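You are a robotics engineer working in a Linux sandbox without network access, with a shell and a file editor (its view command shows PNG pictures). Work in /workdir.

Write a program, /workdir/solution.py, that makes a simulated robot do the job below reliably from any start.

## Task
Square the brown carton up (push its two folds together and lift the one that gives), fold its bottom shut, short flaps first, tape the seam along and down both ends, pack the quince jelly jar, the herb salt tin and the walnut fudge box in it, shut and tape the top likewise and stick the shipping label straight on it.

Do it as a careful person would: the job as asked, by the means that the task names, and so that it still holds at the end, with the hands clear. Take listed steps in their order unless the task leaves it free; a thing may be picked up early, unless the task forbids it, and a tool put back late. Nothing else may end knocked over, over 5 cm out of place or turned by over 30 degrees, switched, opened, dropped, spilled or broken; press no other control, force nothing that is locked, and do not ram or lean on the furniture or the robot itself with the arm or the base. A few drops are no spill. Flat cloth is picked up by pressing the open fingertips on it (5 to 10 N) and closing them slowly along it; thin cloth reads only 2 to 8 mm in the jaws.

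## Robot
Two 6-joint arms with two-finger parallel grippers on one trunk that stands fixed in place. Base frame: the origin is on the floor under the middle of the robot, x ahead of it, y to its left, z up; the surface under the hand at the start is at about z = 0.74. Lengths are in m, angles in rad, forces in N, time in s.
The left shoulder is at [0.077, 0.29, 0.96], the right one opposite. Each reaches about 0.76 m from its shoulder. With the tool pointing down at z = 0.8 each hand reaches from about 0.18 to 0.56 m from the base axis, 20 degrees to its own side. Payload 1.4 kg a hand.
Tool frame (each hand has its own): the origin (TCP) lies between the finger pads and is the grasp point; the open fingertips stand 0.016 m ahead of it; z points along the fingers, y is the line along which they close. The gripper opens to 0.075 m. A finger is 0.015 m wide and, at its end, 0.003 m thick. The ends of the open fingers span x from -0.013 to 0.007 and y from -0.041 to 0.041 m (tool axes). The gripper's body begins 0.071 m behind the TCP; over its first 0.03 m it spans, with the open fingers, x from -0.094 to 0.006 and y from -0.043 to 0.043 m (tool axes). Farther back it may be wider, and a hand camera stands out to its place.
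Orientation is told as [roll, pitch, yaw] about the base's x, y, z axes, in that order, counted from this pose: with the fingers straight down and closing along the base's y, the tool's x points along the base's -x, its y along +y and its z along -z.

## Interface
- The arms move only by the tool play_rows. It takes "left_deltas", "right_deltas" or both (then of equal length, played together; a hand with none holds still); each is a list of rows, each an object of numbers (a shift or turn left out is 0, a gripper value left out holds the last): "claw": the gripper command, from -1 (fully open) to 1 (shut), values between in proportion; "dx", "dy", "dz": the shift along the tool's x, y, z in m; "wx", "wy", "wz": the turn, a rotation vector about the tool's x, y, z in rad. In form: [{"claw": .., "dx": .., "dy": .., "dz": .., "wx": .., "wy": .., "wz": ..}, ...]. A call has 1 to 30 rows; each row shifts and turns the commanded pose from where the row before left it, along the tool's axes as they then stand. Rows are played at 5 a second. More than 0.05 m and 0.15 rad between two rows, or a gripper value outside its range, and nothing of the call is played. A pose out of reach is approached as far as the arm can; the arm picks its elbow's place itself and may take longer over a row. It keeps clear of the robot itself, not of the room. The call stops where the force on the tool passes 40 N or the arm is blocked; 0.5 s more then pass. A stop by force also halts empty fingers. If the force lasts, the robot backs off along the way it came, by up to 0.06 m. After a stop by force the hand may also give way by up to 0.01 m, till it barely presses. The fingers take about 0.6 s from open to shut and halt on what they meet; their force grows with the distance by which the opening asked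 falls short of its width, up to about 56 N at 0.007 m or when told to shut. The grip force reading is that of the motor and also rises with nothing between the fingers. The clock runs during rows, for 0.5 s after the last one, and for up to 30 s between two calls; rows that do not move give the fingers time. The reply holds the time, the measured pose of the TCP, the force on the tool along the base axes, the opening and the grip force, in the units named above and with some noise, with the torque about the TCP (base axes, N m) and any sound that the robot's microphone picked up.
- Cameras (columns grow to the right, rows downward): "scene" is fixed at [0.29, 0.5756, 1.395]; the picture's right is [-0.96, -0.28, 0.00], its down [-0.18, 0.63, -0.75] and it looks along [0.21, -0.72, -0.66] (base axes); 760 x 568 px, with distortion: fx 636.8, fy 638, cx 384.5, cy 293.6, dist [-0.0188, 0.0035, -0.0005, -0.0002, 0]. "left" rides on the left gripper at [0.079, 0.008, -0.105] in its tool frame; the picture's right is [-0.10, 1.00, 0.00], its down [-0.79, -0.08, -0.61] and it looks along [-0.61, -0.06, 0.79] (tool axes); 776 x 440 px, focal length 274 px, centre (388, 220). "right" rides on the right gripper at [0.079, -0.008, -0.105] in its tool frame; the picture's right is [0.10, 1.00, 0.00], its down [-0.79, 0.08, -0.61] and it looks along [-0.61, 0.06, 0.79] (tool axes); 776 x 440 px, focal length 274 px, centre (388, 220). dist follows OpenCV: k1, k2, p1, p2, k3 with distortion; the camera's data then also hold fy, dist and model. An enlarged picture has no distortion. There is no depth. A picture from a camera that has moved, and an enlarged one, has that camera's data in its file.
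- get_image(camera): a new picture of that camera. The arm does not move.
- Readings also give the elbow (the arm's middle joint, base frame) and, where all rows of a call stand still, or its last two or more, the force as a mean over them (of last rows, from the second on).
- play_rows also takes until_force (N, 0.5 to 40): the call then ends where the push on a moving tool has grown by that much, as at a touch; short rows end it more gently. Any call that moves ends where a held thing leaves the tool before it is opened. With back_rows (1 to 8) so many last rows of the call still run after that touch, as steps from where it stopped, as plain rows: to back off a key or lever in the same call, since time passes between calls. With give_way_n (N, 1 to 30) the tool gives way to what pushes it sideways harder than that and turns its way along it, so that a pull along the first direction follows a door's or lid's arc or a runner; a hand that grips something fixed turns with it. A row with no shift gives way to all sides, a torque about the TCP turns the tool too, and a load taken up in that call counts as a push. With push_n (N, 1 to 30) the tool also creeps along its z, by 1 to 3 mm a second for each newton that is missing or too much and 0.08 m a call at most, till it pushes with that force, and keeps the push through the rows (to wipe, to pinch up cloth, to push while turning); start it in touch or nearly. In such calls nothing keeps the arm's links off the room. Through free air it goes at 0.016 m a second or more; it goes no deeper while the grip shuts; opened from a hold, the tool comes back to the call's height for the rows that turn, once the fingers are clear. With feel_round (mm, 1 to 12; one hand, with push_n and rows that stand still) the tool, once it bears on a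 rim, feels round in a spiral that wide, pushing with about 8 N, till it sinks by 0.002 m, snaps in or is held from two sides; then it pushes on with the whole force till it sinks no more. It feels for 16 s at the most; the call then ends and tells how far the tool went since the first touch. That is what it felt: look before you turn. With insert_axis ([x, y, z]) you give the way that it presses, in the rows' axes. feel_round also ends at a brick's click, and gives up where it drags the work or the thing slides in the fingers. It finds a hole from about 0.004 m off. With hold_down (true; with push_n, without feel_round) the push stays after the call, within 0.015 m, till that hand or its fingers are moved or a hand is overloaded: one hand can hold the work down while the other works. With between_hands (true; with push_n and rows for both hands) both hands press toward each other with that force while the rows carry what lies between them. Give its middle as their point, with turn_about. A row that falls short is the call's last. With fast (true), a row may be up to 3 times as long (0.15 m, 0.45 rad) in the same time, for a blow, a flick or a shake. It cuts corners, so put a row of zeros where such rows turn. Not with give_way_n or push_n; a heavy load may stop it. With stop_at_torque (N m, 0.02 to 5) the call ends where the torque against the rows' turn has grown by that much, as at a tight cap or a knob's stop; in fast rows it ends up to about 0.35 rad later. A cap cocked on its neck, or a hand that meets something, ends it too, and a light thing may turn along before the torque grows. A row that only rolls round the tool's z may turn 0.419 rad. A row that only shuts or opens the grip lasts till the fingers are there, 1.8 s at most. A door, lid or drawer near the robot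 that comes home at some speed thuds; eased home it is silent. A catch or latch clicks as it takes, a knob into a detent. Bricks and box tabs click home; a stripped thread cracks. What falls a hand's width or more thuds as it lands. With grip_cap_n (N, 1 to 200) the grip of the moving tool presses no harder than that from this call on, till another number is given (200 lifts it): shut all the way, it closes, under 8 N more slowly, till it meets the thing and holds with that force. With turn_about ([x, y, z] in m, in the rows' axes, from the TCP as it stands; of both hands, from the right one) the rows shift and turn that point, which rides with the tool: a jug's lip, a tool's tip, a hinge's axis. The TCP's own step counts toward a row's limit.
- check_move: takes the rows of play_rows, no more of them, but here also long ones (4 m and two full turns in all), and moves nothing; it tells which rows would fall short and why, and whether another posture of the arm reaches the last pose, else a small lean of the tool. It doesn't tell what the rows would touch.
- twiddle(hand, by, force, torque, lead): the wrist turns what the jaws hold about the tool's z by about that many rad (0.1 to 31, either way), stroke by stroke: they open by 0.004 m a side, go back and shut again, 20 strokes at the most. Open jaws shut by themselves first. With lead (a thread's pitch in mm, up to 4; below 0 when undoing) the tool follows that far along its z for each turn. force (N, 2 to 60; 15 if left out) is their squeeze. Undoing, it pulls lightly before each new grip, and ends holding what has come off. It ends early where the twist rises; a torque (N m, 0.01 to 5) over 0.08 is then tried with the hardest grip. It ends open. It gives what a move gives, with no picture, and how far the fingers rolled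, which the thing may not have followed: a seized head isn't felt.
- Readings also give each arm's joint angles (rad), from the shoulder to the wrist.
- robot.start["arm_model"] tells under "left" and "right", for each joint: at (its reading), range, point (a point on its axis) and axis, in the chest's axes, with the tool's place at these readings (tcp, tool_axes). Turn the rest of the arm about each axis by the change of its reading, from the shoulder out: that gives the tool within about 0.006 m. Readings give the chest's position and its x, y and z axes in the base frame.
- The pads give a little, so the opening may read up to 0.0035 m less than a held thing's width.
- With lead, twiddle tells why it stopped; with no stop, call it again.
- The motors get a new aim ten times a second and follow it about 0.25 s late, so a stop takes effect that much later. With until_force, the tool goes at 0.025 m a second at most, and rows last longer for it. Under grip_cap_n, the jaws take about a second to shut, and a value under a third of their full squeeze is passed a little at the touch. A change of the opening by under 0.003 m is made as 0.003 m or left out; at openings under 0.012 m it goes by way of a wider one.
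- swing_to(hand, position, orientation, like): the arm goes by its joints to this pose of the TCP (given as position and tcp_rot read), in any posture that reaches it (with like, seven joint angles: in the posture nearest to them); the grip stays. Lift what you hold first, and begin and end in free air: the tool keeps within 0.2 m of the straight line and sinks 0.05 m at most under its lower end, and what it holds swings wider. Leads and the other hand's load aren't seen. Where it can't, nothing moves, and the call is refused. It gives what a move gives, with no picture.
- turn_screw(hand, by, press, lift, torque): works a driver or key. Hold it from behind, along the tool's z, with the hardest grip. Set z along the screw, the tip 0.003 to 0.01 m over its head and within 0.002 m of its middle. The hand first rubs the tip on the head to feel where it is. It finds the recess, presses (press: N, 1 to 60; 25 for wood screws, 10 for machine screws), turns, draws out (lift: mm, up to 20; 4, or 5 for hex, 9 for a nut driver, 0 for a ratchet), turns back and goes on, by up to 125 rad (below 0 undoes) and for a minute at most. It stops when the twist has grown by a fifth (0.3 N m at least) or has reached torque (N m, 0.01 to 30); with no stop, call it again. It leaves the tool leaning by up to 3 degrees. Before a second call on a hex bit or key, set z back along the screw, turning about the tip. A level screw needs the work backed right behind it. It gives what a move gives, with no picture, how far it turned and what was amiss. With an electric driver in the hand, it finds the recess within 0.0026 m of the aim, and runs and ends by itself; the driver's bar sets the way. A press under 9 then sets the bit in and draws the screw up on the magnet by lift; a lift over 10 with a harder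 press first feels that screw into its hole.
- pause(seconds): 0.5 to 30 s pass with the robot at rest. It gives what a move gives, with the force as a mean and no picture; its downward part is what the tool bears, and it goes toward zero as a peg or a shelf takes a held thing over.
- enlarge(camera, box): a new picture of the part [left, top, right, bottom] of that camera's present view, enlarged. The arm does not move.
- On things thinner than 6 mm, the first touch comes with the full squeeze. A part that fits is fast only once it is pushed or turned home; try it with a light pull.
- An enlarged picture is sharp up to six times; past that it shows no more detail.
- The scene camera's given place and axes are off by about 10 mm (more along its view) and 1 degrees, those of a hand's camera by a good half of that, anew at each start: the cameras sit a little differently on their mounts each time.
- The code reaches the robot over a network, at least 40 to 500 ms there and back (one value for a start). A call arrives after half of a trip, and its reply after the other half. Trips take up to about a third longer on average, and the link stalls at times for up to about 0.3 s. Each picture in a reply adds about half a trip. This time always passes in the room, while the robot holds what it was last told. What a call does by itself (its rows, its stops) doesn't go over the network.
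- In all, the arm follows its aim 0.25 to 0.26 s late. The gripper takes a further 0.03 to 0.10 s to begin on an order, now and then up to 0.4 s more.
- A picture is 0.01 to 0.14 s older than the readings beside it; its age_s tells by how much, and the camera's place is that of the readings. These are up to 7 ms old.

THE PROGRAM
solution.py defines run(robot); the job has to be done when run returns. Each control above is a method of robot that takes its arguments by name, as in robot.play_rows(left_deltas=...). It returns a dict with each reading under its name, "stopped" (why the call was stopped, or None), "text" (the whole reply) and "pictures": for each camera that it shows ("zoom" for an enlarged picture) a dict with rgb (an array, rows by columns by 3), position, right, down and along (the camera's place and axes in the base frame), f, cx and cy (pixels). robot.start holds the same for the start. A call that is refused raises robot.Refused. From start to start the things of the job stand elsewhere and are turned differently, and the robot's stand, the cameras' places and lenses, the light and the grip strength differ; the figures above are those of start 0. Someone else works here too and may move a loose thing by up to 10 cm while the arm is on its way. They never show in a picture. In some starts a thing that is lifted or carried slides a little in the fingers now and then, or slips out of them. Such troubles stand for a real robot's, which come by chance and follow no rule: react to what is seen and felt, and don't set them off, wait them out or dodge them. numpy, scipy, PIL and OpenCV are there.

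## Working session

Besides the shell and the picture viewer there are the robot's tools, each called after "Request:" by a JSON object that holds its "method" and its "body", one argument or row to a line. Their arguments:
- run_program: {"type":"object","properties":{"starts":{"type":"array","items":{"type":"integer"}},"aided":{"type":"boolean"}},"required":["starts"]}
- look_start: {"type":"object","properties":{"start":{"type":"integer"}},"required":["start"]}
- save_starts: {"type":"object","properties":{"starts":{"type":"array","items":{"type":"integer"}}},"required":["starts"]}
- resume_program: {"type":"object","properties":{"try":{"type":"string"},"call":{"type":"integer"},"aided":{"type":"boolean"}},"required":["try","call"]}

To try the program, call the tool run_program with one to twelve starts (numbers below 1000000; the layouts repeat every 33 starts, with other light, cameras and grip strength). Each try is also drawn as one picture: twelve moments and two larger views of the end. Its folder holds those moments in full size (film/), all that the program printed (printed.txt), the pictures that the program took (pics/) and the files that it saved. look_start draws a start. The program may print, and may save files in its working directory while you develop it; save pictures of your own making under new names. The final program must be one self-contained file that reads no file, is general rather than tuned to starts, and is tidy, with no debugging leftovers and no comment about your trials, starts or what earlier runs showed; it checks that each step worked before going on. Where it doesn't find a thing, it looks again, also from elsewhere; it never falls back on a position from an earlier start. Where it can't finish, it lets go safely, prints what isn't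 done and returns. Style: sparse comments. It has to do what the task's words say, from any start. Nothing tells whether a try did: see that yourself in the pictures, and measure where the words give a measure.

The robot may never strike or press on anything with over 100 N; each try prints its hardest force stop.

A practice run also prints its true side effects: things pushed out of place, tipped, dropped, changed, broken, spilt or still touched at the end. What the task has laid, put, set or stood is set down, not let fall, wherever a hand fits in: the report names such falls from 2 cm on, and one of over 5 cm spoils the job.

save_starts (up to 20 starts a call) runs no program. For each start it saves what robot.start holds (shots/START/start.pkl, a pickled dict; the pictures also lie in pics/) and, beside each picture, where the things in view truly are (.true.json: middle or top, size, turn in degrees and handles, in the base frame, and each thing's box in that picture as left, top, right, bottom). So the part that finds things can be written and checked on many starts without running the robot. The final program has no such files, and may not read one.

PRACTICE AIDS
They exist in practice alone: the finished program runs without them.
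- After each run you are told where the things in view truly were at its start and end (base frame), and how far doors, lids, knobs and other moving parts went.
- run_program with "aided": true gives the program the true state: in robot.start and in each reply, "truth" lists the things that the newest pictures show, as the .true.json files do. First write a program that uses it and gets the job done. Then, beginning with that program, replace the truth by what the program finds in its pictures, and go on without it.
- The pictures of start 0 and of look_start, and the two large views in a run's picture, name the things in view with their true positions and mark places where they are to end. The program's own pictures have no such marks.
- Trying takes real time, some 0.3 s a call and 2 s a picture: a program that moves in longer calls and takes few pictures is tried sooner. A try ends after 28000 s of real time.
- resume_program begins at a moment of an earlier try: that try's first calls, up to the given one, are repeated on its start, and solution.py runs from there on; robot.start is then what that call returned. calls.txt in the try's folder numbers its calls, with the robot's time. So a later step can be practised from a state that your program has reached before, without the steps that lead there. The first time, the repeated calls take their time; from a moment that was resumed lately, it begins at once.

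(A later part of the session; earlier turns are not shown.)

```bash
cd /workdir; sed -n '/MARK s1/,$p' runs/089_start117/log.txt | cut -c1-215 | sed 's/up=0.00 //' | head -70
```

```text
MARK s1 call 58
[60 145s] pick_up jar at [394   7] moved [-1  0] err [-0.4 -1.6] 0.0 tilt 0 1
[69 161s] put_down jar at [327 182] moved [-3  2] err [ 0.4 -1.5] -0.0 tilt 0 1
[73 165s] slide_flat? [ 422 -286  746] yaw=-83 wall=2.0  | err=[-0.3  0.  -0.2] rot=[-0.1 -0.  -0.1] wall+0.0  slr:0.77/1.1 
[77 172s] (squeezed) [ 420 -274  746] yaw=-83 wall=2.0  l:[-80   1  11] e=[18  0 10] r:[260  -2   4] e=[-8 -1 -3]
[79 174s] (slid) [ 409 -246  746] yaw=-71 wall=2.0  l:[-57  67  14] e=[29 -3 12] r:[261  -4   4] e=[-12   1  -2]
[84 178s] slide_flat [ 409 -245  746] yaw=-71 up=-0.00 wall=2.0  | err=[-0.4 -3.2 -0.2] rot=[-0.1 -0.  -0.3] wall+0.0  slr:0.60/1.0 
[84 178s] HITCH the flat carton lies out of reach
[85 178s] (HITCH the flat carton lies out of reach) [ 409 -245  746] yaw=-71 wall=2.0  l:[-93  69  54] e=[ 2 -3  2] r:[282  -7  56] e=[-1  1  0]
Starting afresh, since the flat carton lies out of reach.
[96 198s] persist [ 409 -245  746] yaw=-71 wall=2.0  | err=[-0.1 -0.4 -0.3] rot=[-0.   0.   0.2] wall+0.0  slr:0.55/1.0 
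[100 208s] slide_flat? [ 409 -245  746] yaw=-71 wall=2.0  | err=[-0.3 -0.8 -0.2] rot=[-0.1 -0.   0. ] wall+0.0  slr:0.81/1.1 
[104 215s] (squeezed) [ 404 -234  746] yaw=-71 wall=2.0  l:[-77   1  10] e=[22  0 10] r:[260  -2   4] e=[-9 -2 -3]
[106 219s] (slid) [ 404 -231  746] yaw=-72 up=-0.00 wall=2.0  l:[-44  98  11] e=[26 -8  9] r:[262  -8   3] e=[-15   4  -2]
[111 223s] slide_flat [ 404 -228  746] yaw=-71 wall=2.0  | err=[-0.3 -2.6 -0.3] rot=[-0.   0.  -0.3] wall+0.0  slr:0.66/0.9 
[111 223s] HITCH the flat carton lies out of reach
[112 223s] (HITCH the flat carton lies out of reach) [ 404 -228  746] yaw=-71 wall=2.0  l:[-74 106  54] e=[ 2 -4  2] r:[288 -19  56] e=[-1  0  1]
Starting afresh, since the flat carton lies out of reach.
[123 242s] persist [ 404 -228  746] yaw=-71 wall=2.0  | err=[-0.4 -0.4 -0.3] rot=[-0.   0.   0.1] wall+0.0  slr:0.55/1.0 
[127 250s] slide_flat? [ 404 -228  746] yaw=-71 up=-0.00 wall=2.0  | err=[-0.3 -1.2 -0.2] rot=[-0.1 -0.  -0.1] wall+0.0  slr:0.73/1.1 
[132 257s] (squeezed) [ 400 -217  746] yaw=-71 up=-0.00 wall=2.0  l:[-78   3  12] e=[19  1 10] r:[261  -5   3] e=[-8 -2 -3]
[134 261s] (slid) [ 400 -216  746] yaw=-71 wall=2.0  l:[-22  67  14] e=[27 -3 12] r:[281   1   3] e=[-30  -1  -2]
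[139 264s] slide_flat [ 400 -214  746] yaw=-70 up=-0.00 wall=2.0  | err=[-0.  -3.9 -0.1] rot=[-0.1 -0.  -0.1] wall+0.0  slr:0.58/1.0 
[139 264s] HITCH the flat carton lies out of reach
[140 264s] (HITCH the flat carton lies out of reach) [ 400 -213  746] yaw=-70 wall=2.0  l:[-55  68  54] e=[ 2 -3  2] r:[322   1  55] e=[-1  2 -1]
Starting afresh, since the flat carton lies out of reach.
[151 284s] persist [ 400 -214  746] yaw=-70 wall=2.0  | err=[-0.1 -0.5 -0.3] rot=[-0.   0.   0.2] wall+0.0  slr:0.55/1.0 
[155 294s] slide_flat? [ 400 -214  746] yaw=-70 up=-0.00 wall=2.0  | err=[-0.3 -1.1 -0.2] rot=[-0.1 -0.  -0.1] wall+0.0  slr:0.81/1.1 
[162 303s] (squeezed) [ 396 -202  746] yaw=-70 wall=2.0  l:[-76   2  11] e=[22  2  9] r:[261  -3   2] e=[-9 -1 -3]
[164 308s] (slid) [ 396 -200  746] yaw=-71 up=-0.00 wall=2.0  l:[-15  89   9] e=[26 -9  7] r:[285 -17   3] e=[-20  10  -2]
[169 311s] slide_flat [ 397 -196  746] yaw=-70 wall=2.0  | err=[-0.1 -3.2 -0.2] rot=[-0.1 -0.  -0.1] wall+0.0  slr:0.61/0.9 
[169 311s] HITCH the flat carton lies out of reach
[170 311s] (HITCH the flat carton lies out of reach) [ 397 -196  746] yaw=-70 wall=2.0  l:[-45  96  54] e=[ 2 -3  2] r:[316 -32  55] e=[-1  1  0]
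Starting afresh, since the flat carton lies out of reach.
[181 331s] persist [ 397 -196  746] yaw=-70 wall=2.0  | err=[-0.2 -0.7 -0.3] rot=[-0.   0.   0.2] wall+0.0  slr:0.58/1.0 
[185 338s] slide_flat? [ 397 -196  746] yaw=-70 wall=2.0  | err=[-0.5 -1.1 -0.2] rot=[-0.1 -0.   0. ] wall+0.0  slr:0.77/1.1 
[189 345s] (squeezed) [ 393 -185  746] yaw=-69 up=-0.00 wall=2.0  l:[-78   5  11] e=[20  3  9] r:[260  -6   3] e=[-9 -3 -3]
[191 348s] (slid) [ 392 -184  746] yaw=-70 wall=2.0  l:[ 5 57 13] e=[25 -2 11] r:[313  -6   4] e=[-28   2  -2]
[196 352s] slide_flat [ 392 -182  746] yaw=-70 wall=2.0  | err=[ 0.2 -4.2 -0.2] rot=[-0.1  0.  -0.1] wall+0.0  slr:0.58/1.1 
[196 352s] HITCH the flat carton lies out of reach
[197 352s] (HITCH the flat carton lies out of reach) [ 392 -182  746] yaw=-70 wall=2.0  l:[-28  57  54] e=[ 0 -3  2] r:[351  -8  56] e=[-1  2  0]
Starting afresh, since the flat carton lies out of reach.
[208 372s] persist [ 392 -182  746] yaw=-70 wall=2.0  | err=[ 0.1 -1.  -0.2] rot=[-0.1 -0.   0.3] wall+0.0  slr:0.55/1.0 
[210 380s] pick_up box at [293  48] moved [ 1 -1] err [ 1.5 -2.4] -0.4 tilt 0 1
[219 398s] put_down box at [286 301] moved [-4  1] err [ 1.8 -0.1] 0.2 tilt 0 1
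[223 402s] slide_flat? [ 392 -182  746] yaw=-70 wall=2.0  | err=[-0.4 -1.  -0.2] rot=[-0.1 -0.   0.1] wall+0.0  slr:0.84/1.1 
[227 408s] (squeezed) [ 387 -170  746] yaw=-70 wall=2.0  l:[-76   2  10] e=[21  3  8] r:[260  -3   3] e=[-10  -3  -3]
[229 413s] (slid) [ 387 -169  746] yaw=-70 up=-0.00 wall=2.0  l:[ 22 103  11] e=[26 -7  8] r:[322  -7   3] e=[-21   6  -2]
[234 417s] slide_flat [ 389 -164  746] yaw=-69 wall=2.0  | err=[ 0.5 -3.9 -0.2] rot=[-0.1  0.  -0. ] wall+0.0  slr:0.61/1.0 
[234 417s] HITCH the flat carton lies out of reach
[235 417s] (HITCH the flat carton lies out of reach) [ 389 -164  746] yaw=-69 wall=2.0  l:[ -5 110  54] e=[ 3 -2  2] r:[356 -20  56] e=[0 3 0]
Starting afresh, since the flat carton lies out of reach.
[246 437s] persist [ 389 -164  746] yaw=-69 wall=2.0  | err=[-0.3 -0.9 -0.2] rot=[-0.1 -0.   0.2] wall+0.0  slr:0.56/1.0 
[250 445s] slide_flat? [ 389 -164  746] yaw=-69 up=-0.00 wall=2.0  | err=[-0.6 -1.4 -0.2] rot=[-0.1 -0.   0.1] wall+0.0  slr:0.91/1.0 
[254 451s] (squeezed) [ 384 -152  746] yaw=-69 up=-0.00 wall=2.0  l:[-76   4  12] e=[21  3 10] r:[260  -5   3] e=[-10  -4  -3]
[256 456s] (slid) [ 384 -152  746] yaw=-69 wall=2.0  l:[42 69 14] e=[26 -7 11] r:[338 -41   4] e=[-21  10  -2]
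[261 459s] slide_flat [ 384 -149  746] yaw=-68 wall=2.0  | err=[ 0.2 -3.9 -0.2] rot=[-0.1  0.  -0.4] wall+0.0  slr:0.62/1.1 
[261 459s] HITCH the flat carton lies out of reach
[262 459s] (HITCH the flat carton lies out of reach) [ 384 -149  746] yaw=-68 wall=2.0  l:[11 77 55] e=[ 2 -2  2] r:[371 -57  54] e=[-1  1 -2]
Starting afresh, since the flat carton lies out of reach.
[273 479s] persist [ 384 -149  746] yaw=-68 wall=2.0  | err=[-0.1 -1.2 -0.2] rot=[-0.1 -0.   0.1] wall+0.0  slr:0.58/1.0 
[277 487s] slide_flat? [ 384 -149  746] yaw=-68 wall=2.0  | err=[-0.5 -1.5 -0.2] rot=[-0.1 -0.  -0.1] wall+0.0  slr:0.92/1.0 
[281 493s] (squeezed) [ 379 -136  747] yaw=-69 wall=2.0  l:[-73   3   8] e=[22  6  8] r:[260  -2   4] e=[-12  -3  -3]
[283 498s] (slid) [ 379 -136  746] yaw=-69 wall=2.0  l:[51 91 10] e=[25 -6  8] r:[351 -19   4] e=[-22   5  -2]
[288 502s] slide_flat [ 380 -125  746] yaw=-64 wall=2.0  | err=[ 1.  -3.7 -0.2] rot=[-0.1 -0.  -0.3] wall+0.0  slr:0.55/1.1 
[288 502s] HITCH the flat carton lies out of reach
[289 502s] (HITCH the flat carton lies out of reach) [ 380 -125  746] yaw=-64 wall=2.0  l:[36 96 54] e=[ 1 -3  2] r:[387 -57  56] e=[-1  1  0]
Starting afresh, since the flat carton lies out of reach.
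[300 522s] persist [ 379 -125  746] yaw=-64 wall=2.0  | err=[-0.5 -1.2 -0.2] rot=[-0.1 -0.   0.2] wall+0.0  slr:0.63/0.9 
[304 529s] slide_flat? [ 380 -125  746] yaw=-64 wall=2.0  | err=[-0.8 -1.8 -0.2] rot=[-0.1 -0.   0.1] wall+0.0  slr:0.88/1.1 
```

```bash
cd /workdir; ls; wc -l src/*.py
```

```text
dev
pics
runs
shots
solution.py
src
start0
tmp
   162 src/a_geom.py
   296 src/b_arm.py
   305 src/c_rig.py
   100 src/d_things.py
   175 src/e_camera.py
   151 src/f_survey.py
   148 src/g_seeing.py
   407 src/h_carton.py
   159 src/i_shut.py
   139 src/j_pack.py
   187 src/k_tape.py
   109 src/l_label.py
   274 src/m_job.py
  2612 total
```

```bash
cd /workdir; cat src/h_carton.py
```

```text
# ---------------------------------------------------------------- squaring up and moving the carton

SPOT = {False: (0.439, -0.176, rad(135)), True: (0.485, -0.203, rad(133))}
SQUARED, TURNED = (0.42, -0.156, rad(124)), (0.425, -0.18, rad(112))
PAD = np.array([.003, -OPEN / 2, .011])
EDGE = EY * (CREASE['front'] + FLAP)
SPLAY = rad(-18)
MOVABLE = ('carton', 'gun', *GOODS)


def beyond_tips(width):
    points = hand_points(width)
    return points[points[:, 2] < -0.012]


def touch_options(point, R, *turns):
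    options, cost = variants(R, *turns)
    return pose(options, -options @ point), cost


def on_fold(angle, out=0.0, up=0.0):
    """Where a pad lies on the right wall, next to the fold that gives, in the carton's frame."""
    lean = rad(np.interp(angle, [50, 100], [40, 22]))
    W = Carton(np.eye(4), rad(angle)).wall('right')[0]
    point = apply(W, [np.interp(angle, [15, 50], [.1415, .1285]), -.072, -CARD]) + [out, 0, up]
    return pose(axes([-np.sin(lean), 0, -np.cos(lean)], -EY), point)


def on_strip(y, z):
    return shift([.022, y, z])


def plan_opening(rig, C):
    """How the left hand pins the lower flap and the right one lifts the fold, and the merit of that."""
    solids = rig.solids(without=MOVABLE)
    pins, cost = touch_options(TIP, axes([.4, .62, -1], -EX), (EX, 7), ([0, .85, .53], 30), (EZ, 12))
    strip, push = C @ on_strip(-.117, .004), C[:3, :3] @ [0, 2, -8]
    stages = [(strip, solids, push), (C @ on_strip(-.145, .03), solids)]
    k, merit = rig['left'].best_of(pins, stages, beyond_tips(0), cost)
    if merit < 0.1:
        return None, None, merit
    solids.update(rig['left'].solids(strip @ pins[k], 0, push))
    pads, cost = touch_options(PAD, np.eye(3), (EY, 55), (EZ, 14), (EX, 7))
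    stages = [(C @ on_fold(*p), solids) for p in ((2, .01, .035), (2, .014), (18,), (50,), (48, .02, .04), (103,))]
    j, other = rig['right'].best_of(pads, stages, beyond_tips(OPEN), cost)
    return pins[k], pads[j], min(merit, other)


def plan_slide(rig, C, D):
    """The two hands' poses against the flat carton's folds, in its frame, and their merit."""
    holds, merit = {}, 1
    for hand, x, ways in (('left', -.111, [axes([.35, 0, -1], -EX)]),
                          ('right', .256, [axes(-EZ, EX), axes([.5, 0, -1], -EY)])):
        options, cost = touch_options(TIP, ways, (EY, 15), (EX, 45), (EZ, 20))
        stages = [(T @ shift([x + SIDE[hand] * .008, 0, up]),
                   rig.solids(without=MOVABLE, flat=Carton(T, FLAT).solids())) for T, up in ((C, .04), (C, 0), (D, 0))]
        k, own = rig[hand].best_of(options, stages, beyond_tips(0), cost, 0.015)
        holds[hand], merit = shift([x, 0, .002]) @ options[k], min(merit, own)
    return holds, merit


def flat_goal(rig):
    """The nearest place for the flat carton at which it can be opened and stood up."""
    C = rig.carton.frame
    x, y, turn = grid(np.arange(-2, 5) * .025, np.arange(-4, 2) * .03, rad([-30, -20, -10, 0, 10, 20]))
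    costs = np.hypot(np.hypot(x, y), turn * 0.25) * 3
    rim = shell([-.11, -.127, .005], [.255, .127, .005], .03)
    best = (-9, None)
    for k in np.argsort(costs):
        D = shift([x[k], y[k], 0]) @ C @ shift(EX * .07) @ pose(rz(turn[k])) @ shift(-EX * .07)
        worth = 0.6 if costs[k] else 1
        if best[0] >= min(worth - costs[k], 0.35):
            break
        if costs[k] and (rig.on_table(apply(D, [[.022, -.14, 0], [.26, -.072, 0]])).min() < 0.005 or
                         rig.room(apply(D, rim), MOVABLE).min() < 0.02):
            continue
        merit = plan_opening(rig, D)[2]
        if merit > max(0.1, best[0] + costs[k]):
            merit = min(merit, plan_standing(rig, Carton(D, rad(45)))[0], plan_slide(rig, C, D)[1] if costs[k] else 1)
        if merit > 0.1:
            best = max(best, (min(merit, worth) - costs[k], D), key=lambda pair: pair[0])
    need(best[1] is not None, 'the flat carton lies out of reach')
    return best[1]


def slide_flat(rig, D):
    C = rig.carton.frame
    holds, merit = plan_slide(rig, C, D)
    need(merit > 0.1, 'the flat carton cannot be slid')

    def both(T, out=0.0, up=0.0):
        return {hand: T @ shift([SIDE[hand] * out, 0, up]) @ holds[hand] for hand in HANDS}

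    def squeeze(T, force, down):
        return {hand: T[:3, :3] @ [-SIDE[hand] * force, 0, -down] for hand in HANDS}

    rig.travel(**both(C, .01, .04), jaws=dict.fromkeys(HANDS, 0))
    C = rig.confirm(0.015).frame
    rig.settle(*HANDS)
    rig.expect(*(Carton(D, angle) for angle in sorted({FLAT, rig.carton.angle})))
    rig.move(**both(C, .01), step=.015, pushes=squeeze(C, 0, 1.5))
    for hand in HANDS:  # the fingertips would jam on the table, so they go just over it
        holds[hand] = raised(holds[hand], rig[hand].now()[2, 3] - rig[hand].aim[2, 3] + 0.002)
    rig.move(**both(C, .01), pushes=squeeze(C, 0, 0))
    rig.move(**both(C), step=.005, pushes=squeeze(C, 3.5, 0))
    rig.debug('squeezed')
    rig.move(**both(D), step=.01, turn=.03, pushes=squeeze(D, 3.5, 0))
    rig.debug('slid')
    rig.move(**both(D, .01), step=.01, pushes=squeeze(D, 0, 0))
    rig.move(**both(D, .01, .05))
    rig.review()


def pin_flap(rig, c, pin):
    """Sets the left fingertips on the strip of the lower flap that the upper one leaves bare."""
    C, ajar = c.frame, c.angle > rad(5)
    y, too_far, lowest = -.121 if ajar else -.124, 0.0, 0.0035
    for _ in range(8):
        rig.move(left=C @ on_strip(y - .008, .02) @ pin, pushes={'left': 0 * EZ}, step=.015)
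        rig.move(left=[C @ on_strip(y - .001, .011) @ pin, C @ on_strip(y, .004) @ pin], step=.005)
        rig.press(left=C[:3, :3] @ [0, 1, -3])
        T = rig['left'].now()
        miss = 0 if ajar else short_of_flap(rig.view('left'), C, apply(T, FINGER_ENDS.mean(0))) - 0.0034
        rig.debug(f'pin {y:.4f} {miss:.4f}')
        height = apply(inv(C) @ T, TIP)[2]
        lowest = min(lowest, height)
        if height > lowest + 0.0055:  # on top of the upper flap
            too_far, y = y, y - np.clip(-0.7 * miss, 0.002, 0.01)
        elif abs(miss) < 0.002 or too_far - y < 0.0026:
            rig.press(left=C[:3, :3] @ [0, 3, -8])
            return
        else:
            y = min(y + np.clip(0.7 * miss, -0.008, 0.008), too_far - 0.002)
    raise Failed('the lower flap cannot be pinned')


def open_up(rig):
    """Pins the lower flap, pushes the right fold toward the left one and lifts it till the walls give."""
    c, first = rig.carton, np.degrees(rig.carton.angle)
    pin, pad, merit = plan_opening(rig, c.frame)
    need(merit > 0.1, 'the flat carton lies out of reach')
    rig['right'].point = PAD
    rig.travel(left=c.frame @ on_strip(-.145, .035) @ pin, right=c.frame @ on_fold(first, .01, .035) @ pad,
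               jaws={'left': 0, 'right': OPEN})
    C = rig.confirm(0.015).frame
    pin_flap(rig, rig.carton, pin)
    pinned_at = rig['left'].now()

    def fold(places, step, push=(0, 0, 0)):
        rig.move(right=[C @ on_fold(*np.atleast_1d(place)) @ pad for place in places], step=step, turn=.1,
                 pushes={'right': C[:3, :3] @ push})

    rig.expect(*(Carton(C, angle) for angle in (rad(45), FLAT, rad(10), rad(25))))
    fold([(first, .016, .015)], .01)
    rig.settle('right')
    fold([(first, .014)], .01, (0, 0, -2.5 * (first < 5)))
    fold([(first, .002)], .005, (-3.5, -.7, -2))
    rig.debug('touch')
    angle = first
    for last in [stop for stop in (18, 36, 58, 103) if stop > first + 5]:
        fold(np.arange(angle + 1, last + 1), *((.008, (-4, -.8, 1)) if angle == first else (.02, (-1.5, -.7, 0))))
        rig.debug(f"{last} {gap(rig['left'].now(), pinned_at)[0]:.4f} {gap(rig['right'].now(), rig['right'].aim)[0]:.4f}")
        angle = last
        held = gap(rig['left'].now(), pinned_at)[0] < 0.01 and gap(rig['right'].now(), rig['right'].aim)[0] < 0.016
        if not held:
            break
    rest = 48 if held and angle > 90 else first
    fold([*((t, .004) for t in np.linspace(angle * 0.92, rest, 7)), (rest, .025, .01), (rest, .025, .05)], .025)
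    rig.debug('eased')
    rig.press(left=0 * EZ)
    rig.move(left=C @ on_strip(-.155, .04) @ pin)
    rig.debug('unpinned')
    rig['right'].point = TIP
    rig.believe(rig.outcomes[0])
    rig.travel(left=REST['left'])
    rig.review()


def slanted(slant, side):
    """The tool's axes with the jaws astride a flap, coming in over its free edge at a slant."""
    z = np.c_[np.sin(rad(slant)), -np.cos(rad(slant)), 0 * slant]
    y = side[:, None] * EZ
    return np.stack([np.cross(y, z), y, z], -1)


def pinches(slants, places, depth):
    """Ways to take a flap by its faces, in the flap's frame, with the slant and the place of each."""
    slant, place, side = grid(slants, places, (-1, 1))
    tips = np.c_[place, 0 * place + FLAP - depth, 0 * place]
    holds = pose(slanted(slant, side), tips) @ shift(-TIP)
    card = apply(inv(holds), shell([-.1, 0, 0], [.1, FLAP, 0], .01))
    free = np.min([distance(solid, card) for solid in palm_solids(np.eye(4), -.066)], (0, 2)) > 0.006
    return holds[free], slant[free], place[free]


def pinched(rig, *hands):
    need(min(rig[hand].width for hand in hands) > 0.0008, 'a flap is not between the fingers')


def tilted(E, degrees):
    """The carton's frame when it is tilted about the far edge of its lowest flap, which lies at E."""
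    return E @ pose(rx(-rad(degrees))) @ shift(-EDGE)


def astride(F, degrees, aside):
    """A flap's frame, tipped outward about its free edge and shifted to its outer side."""
    return F @ shift(EY * FLAP) @ pose(rx(-rad(degrees))) @ shift([0, -FLAP, -aside])


def rising(c, lift, askew):
    """The states of the half-open carton on its way from lying to standing at the work spot."""
    goal = standing(*np.add(SPOT[False], [0, 0, rad(askew)]), c.angle)
    first, last = c.frame @ shift(EDGE), goal.frame @ shift(EDGE) @ pose(rx(np.pi / 2))
    way = [(0, 34, 0, .5), (.05, 38, .6, 1), (.25, 45, 1, 1), (.5, 52, 1, 1), (.75, 62, 1, 1), (1, 72, .5, 1),
           (1, 78, 0, .5), (1, 90, 0, .1)]
    return [c.but(tilted(raised(between(first, last, t), up * lift), tilt), flaps={BACK: SPLAY * hanging})
            for t, tilt, up, hanging in way]


def before_flap(c, pitch):
    return shift(EZ * .015 - c.frame[:3, 1] * .035) @ astride(c.flap(*BACK), pitch, .022)


def plan_standing(rig, c, askews=(0,)):
    """The merit of the right hand's best hold on the upper long flap, that hold, its pitch, and the carton's way."""
    holds, slant, place = pinches(range(-56, 57, 8), (-.06, -.03, 0, .03, .06), 0.035)
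    around, best = rig.solids(without=MOVABLE), (-9, None, None, None)
    for askew, lift, pitch in zip(*grid(askews, (.03, .06, .09), (40, 52))):
        way, extra = rising(c, lift, askew), lift + 0.005 * (pitch + askew) - 0.23
        stages = [(T, {**around, **s.solids([BACK])})
                  for T, s in ((before_flap(c, pitch), c), *((s.flap(*BACK), s) for s in way))]
        k, merit = rig['right'].best_of(holds, stages, hand_points(.02), abs(place) * 2 + abs(slant) * .002)
        merit = min(merit, rig.room(np.vstack([s.points() for s in way]), MOVABLE).min() / 0.025)
        best = max(best, (merit - extra, holds[k], pitch, way), key=lambda plan: plan[0])
        if merit > 0.7:
            break
    return best


def stand_up(rig):
    """The right hand takes the half-open carton by its upper long flap and stands it bottom up."""
    c = rig.carton
    merit, H, pitch, way = plan_standing(rig, c, (0, 20, 40))
    need(merit > -0.1, 'the right hand finds no way to stand the carton up')
    A = astride(c.flap(*BACK), pitch, .022) @ H
    rig.travel(right=before_flap(c, pitch) @ H, jaws={'right': OPEN})
    rig.confirm()
    rig.expect(way[-1], c)
    rig.move(right=A, step=.015)
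    skews = np.linspace(pitch, 0, 7)
    widths = 0.035 * np.sin(rad(skews)) + 0.004
    path = [astride(c.but(tilted(c.frame @ shift(EDGE), .7 * (pitch - skew))).flap(*BACK, -rad(.3 * (pitch - skew))),
                    skew, (width - 0.004) / 2) @ H for skew, width in zip(skews, widths)]
    rig.play({'right': [between(A, path[0], .5), path[0], path[0], *path, path[-1], path[-1]]},
             {'right': [widths[0] + .004] * 3 + [*widths[1:-1], 0]})
    pinched(rig, 'right')
    poses = [s.flap(*BACK) @ H for s in way]
    for part in (poses[1:6], poses[6:]):
        rig.move(right=part, step=.022)
    rig.settle('right', tries=1)
    rig.debug('stood')
    rig.grip('right', [.01, .03, .05], 5)
    rig.debug('let go')
    rig.move(right=raised(poses[-1], 0.012) @ shift(-EZ * 0.06))
    rig.review()


def square_up(rig, most=152):
    """Both hands take a long flap and push the two sharp folds together, past square, so that it stays square."""
    c, flaps = rig.carton, {'right': BACK, 'left': FRONT}
    holds, slant, place = pinches(range(-48, 49, 8), (-.06, -.03, 0, .03, .06), 0.035)

    def sheared(angle, up=0.006):
        s = standing(*SQUARED, rad(angle))
        return s.but(raised(s.frame, up), flaps=dict.fromkeys(flaps.values(), SPLAY))

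    states = [c.but(raised(c.frame, 0.006), flaps=dict.fromkeys(flaps.values(), SPLAY)), sheared(95), sheared(most)]
    H = {}
    for hand, flap in flaps.items():
        stages = []
        for s, out in ((states[0], .04), *((s, 0) for s in states)):
            other = rig['right'].solids(s.flap(*BACK) @ H['right'], .02) if H else {}
            stages.append((s.flap(*flap) @ shift(EY * out), {**rig.solids(carton=s.solids([flap])), **other}))
        H[hand] = holds[rig[hand].select('square the carton', holds, stages, hand_points(.02),
                                         abs(place) * 2 + abs(slant) * .002)]

    def both(states):
        return {hand: [s.flap(*flap) @ H[hand] for s in states] for hand, flap in flaps.items()}

    A = {hand: astride(c.flap(*flap), np.degrees(c.flaps.get(flap, 0) - SPLAY), 0) @ H[hand]
         for hand, flap in flaps.items()}
    rig.travel(**{hand: T @ shift(-EZ * .055) for hand, T in A.items()}, jaws=dict.fromkeys(HANDS, .06))
    rig.confirm(0.012)
    rig.expect(standing(*SQUARED, rad(88)).folded(-6, -6))
    rig.move(**A, step=.02)
    rig.together(both([states[0].but(c.frame)]), jaws=dict.fromkeys(HANDS, 0))
    rig.press(2, left=0 * EZ)
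    pinched(rig, *HANDS)
    rig.together(both([states[0], *map(sheared, np.linspace(np.degrees(c.angle) + 10, most, 11))]), .02)
    rig.call('pause', seconds=4)
    rig.debug('sheared')
    rig.together(both([*map(sheared, np.linspace(most, 88, 6)), sheared(88, 0)]), .02)
    rig.play({hand: [rig[hand].aim] * 3 for hand in HANDS}, dict.fromkeys(HANDS, .05))
    rig.move(**{hand: raised(rig[hand].aim, .012) @ shift(-EZ * .075) for hand in HANDS})
    rig.review()


def turn_over(rig):
    """Two fingertips lift the carton by its ends and roll it toward its heavy, shut side."""
    c, lid = rig.carton, rig.carton.lid()
    first = lid[2, 2] > 0.5
    pivot = apply(lid, [0, 0, -.079])
    start, end = planar(*pivot[:2], heading(lid[:3, 0]), pivot[2]), planar(*TURNED, .821)
    top = .9 if first else .865
    way = [(0, pivot[2], 0, 0), (.15, (pivot[2] + top) / 2 + .005, 10, 10), (.5, top, 36, 36), (1, top - .01, 65, 65),
           (1, end[2, 3], 65, 90)]
    frames = [between(start, end, t) for t, *_ in way]
    frames = [raised(P, z - P[2, 3]) for P, (_, z, *_) in zip(frames, way)]
    H = {}
    for hand in HANDS:
        inward = EX * SIDE[hand]
        F = shift(-inward * (LONG / 2 + CARD))
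        stages = [(start @ shift(-inward * .02) @ F, rig.solids())]
        for P, (*_, turn, roll) in zip(frames, way):
            T = P @ pose(rx(rad(turn))) @ F
            body = c.but(P @ pose(rx(rad(roll))) @ inv(start) @ c.frame).solids()
            stages.append((T, rig.solids(carton=body), P[:3, :3] @ inward * 7))
        H[hand] = F @ rig[hand].choose('turn the carton over', stages,
                                       lambda R: 0.3 * np.abs(np.arccos(R[..., 2] @ inward) - rad(55)))

    def both(P, turn, out=0.0):
        return {hand: P @ pose(rx(rad(turn)), -EX * SIDE[hand] * out) @ H[hand] for hand in HANDS}

    def squeeze(P, force, up=0.0):
        return {hand: P[:3, 0] * SIDE[hand] * force + EZ * up for hand in HANDS}

    rig.travel(**both(start, 0, .02), jaws=dict.fromkeys(HANDS, 0))
    rig.confirm()
    on_side, shut = (c.but(end @ pose(rx(rad(roll))) @ inv(start) @ c.frame) for roll in (90 * first, 0))
    rig.expect(standing(*TURNED, upright=True), on_side.resting(), shut.resting())
    rig.move(**both(start, 0, .004), step=.01)
    rig.settle(*HANDS)
    rig.move(**both(start, 0), step=.005, pushes=squeeze(start, 7))
    for P, (*_, turn, roll) in zip(frames[1:], way[1:]):
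        rig.together(both(P, turn), .015, .09, pushes=squeeze(P, 7, .6 * (roll < 90)))
        rig.debug(f'turn {roll}')
    rig.press(**squeeze(end, 0))
    rig.move(**both(end, 65, .03), step=.012)
    rig.things['carton'] = {**rig.outcomes[0].solids(), 'side': box(end, [-.11, -.11, -.1], [.11, .11, .075])}
    rig.travel(**REST)
    rig.review()


def turned_over(rig):
    """Whether the carton stands upright. Its outline is the same either way up, so the tape has to tell."""
    c = rig.carton
    if abs(c.frame[2, 1]) > 0.7:
        place = (*c.middle()[:2], heading(c.frame[:3, 0]), c.angle)
        bottom_up = standing(*place).folded(90, 90, 90)
        cover = tape_cover(rig.views, bottom_up.lid(), np.arange(-.08, .081, .01))
        if np.isfinite(cover) and c.upright() == (cover > 0.5):
            rig.believe(bottom_up if cover > 0.5 else standing(*place, True))
    return rig.carton.upright()


def at_spot(c, spot, within=0.014, degrees=4.5):
    x, y, yaw = spot
    return np.linalg.norm(c.middle()[:2] - [x, y]) < within and abs(wrap(heading(c.frame[:3, 0]) - yaw)) < rad(degrees)


def lead(rig, flaps, way):
    """A hand takes one of these upright flaps from above, and by it leads the carton through the given states."""
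    c, plans = rig.carton, []
    holds, slant, place = pinches(range(-80, 81, 8), (-.07, -.04, -.02, 0, .02, .04, .07), .03)
    cost = abs(slant) * .003 + abs(place) * 3
    for hand, flap in (('right', BACK), ('right', FRONT), ('left', FRONT), ('left', BACK)):
        if flap in flaps:
            stages = [(raised(s.flap(*flap), up), rig.solids(carton=s.solids([flap])))
                      for s, up in ((c, .045), *((s, 0) for s in (c, *way)), (way[-1], .045))]
            k, merit = rig[hand].best_of(holds, stages, hand_points(.04), cost)
            plans.append((min(merit, 0.4), hand, [s.flap(*flap) @ holds[k] for s in (c, *way)]))
    merit, hand, path = max(plans, key=lambda plan: plan[0])
    need(merit > 0.1, 'no hand finds a way to take the carton by a flap')
    rig.travel(**{other_of(hand): REST[other_of(hand)]})
    rig.travel(**{hand: raised(path[0], 0.045)}, jaws={hand: 0.05})
    rig.confirm(0.012)
    rig.expect(way[-1])
    rig.move(**{hand: path[0]}, step=0.02)
    rig.settle(hand)
    rig.grip(hand, [.03, .015, .005, 0], 5)
    pinched(rig, hand)
    rig.move(**{hand: path[1:]}, step=0.015, turn=0.07)
    rig.settle(hand)
    rig.grip(hand, 0.04, 4)
    rig.move(**{hand: raised(path[-1], 0.045)})
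    rig.review()


def shift_carton(rig, spot):
    c = rig.carton
    goal = standing(*spot, c.angle, c.upright()).frame
    lead(rig, (FRONT, BACK), [c.but(raised(between(c.frame, goal, t), 0.003 * (t < 1))) for t in (.2, .8, 1)])


def splay(rig, flap):
    """Bends a long flap outward, off the way of the short ones."""
    lead(rig, [flap], [rig.carton.but(flaps={flap: rad(angle)}) for angle in (-12, -24, -6)])
```

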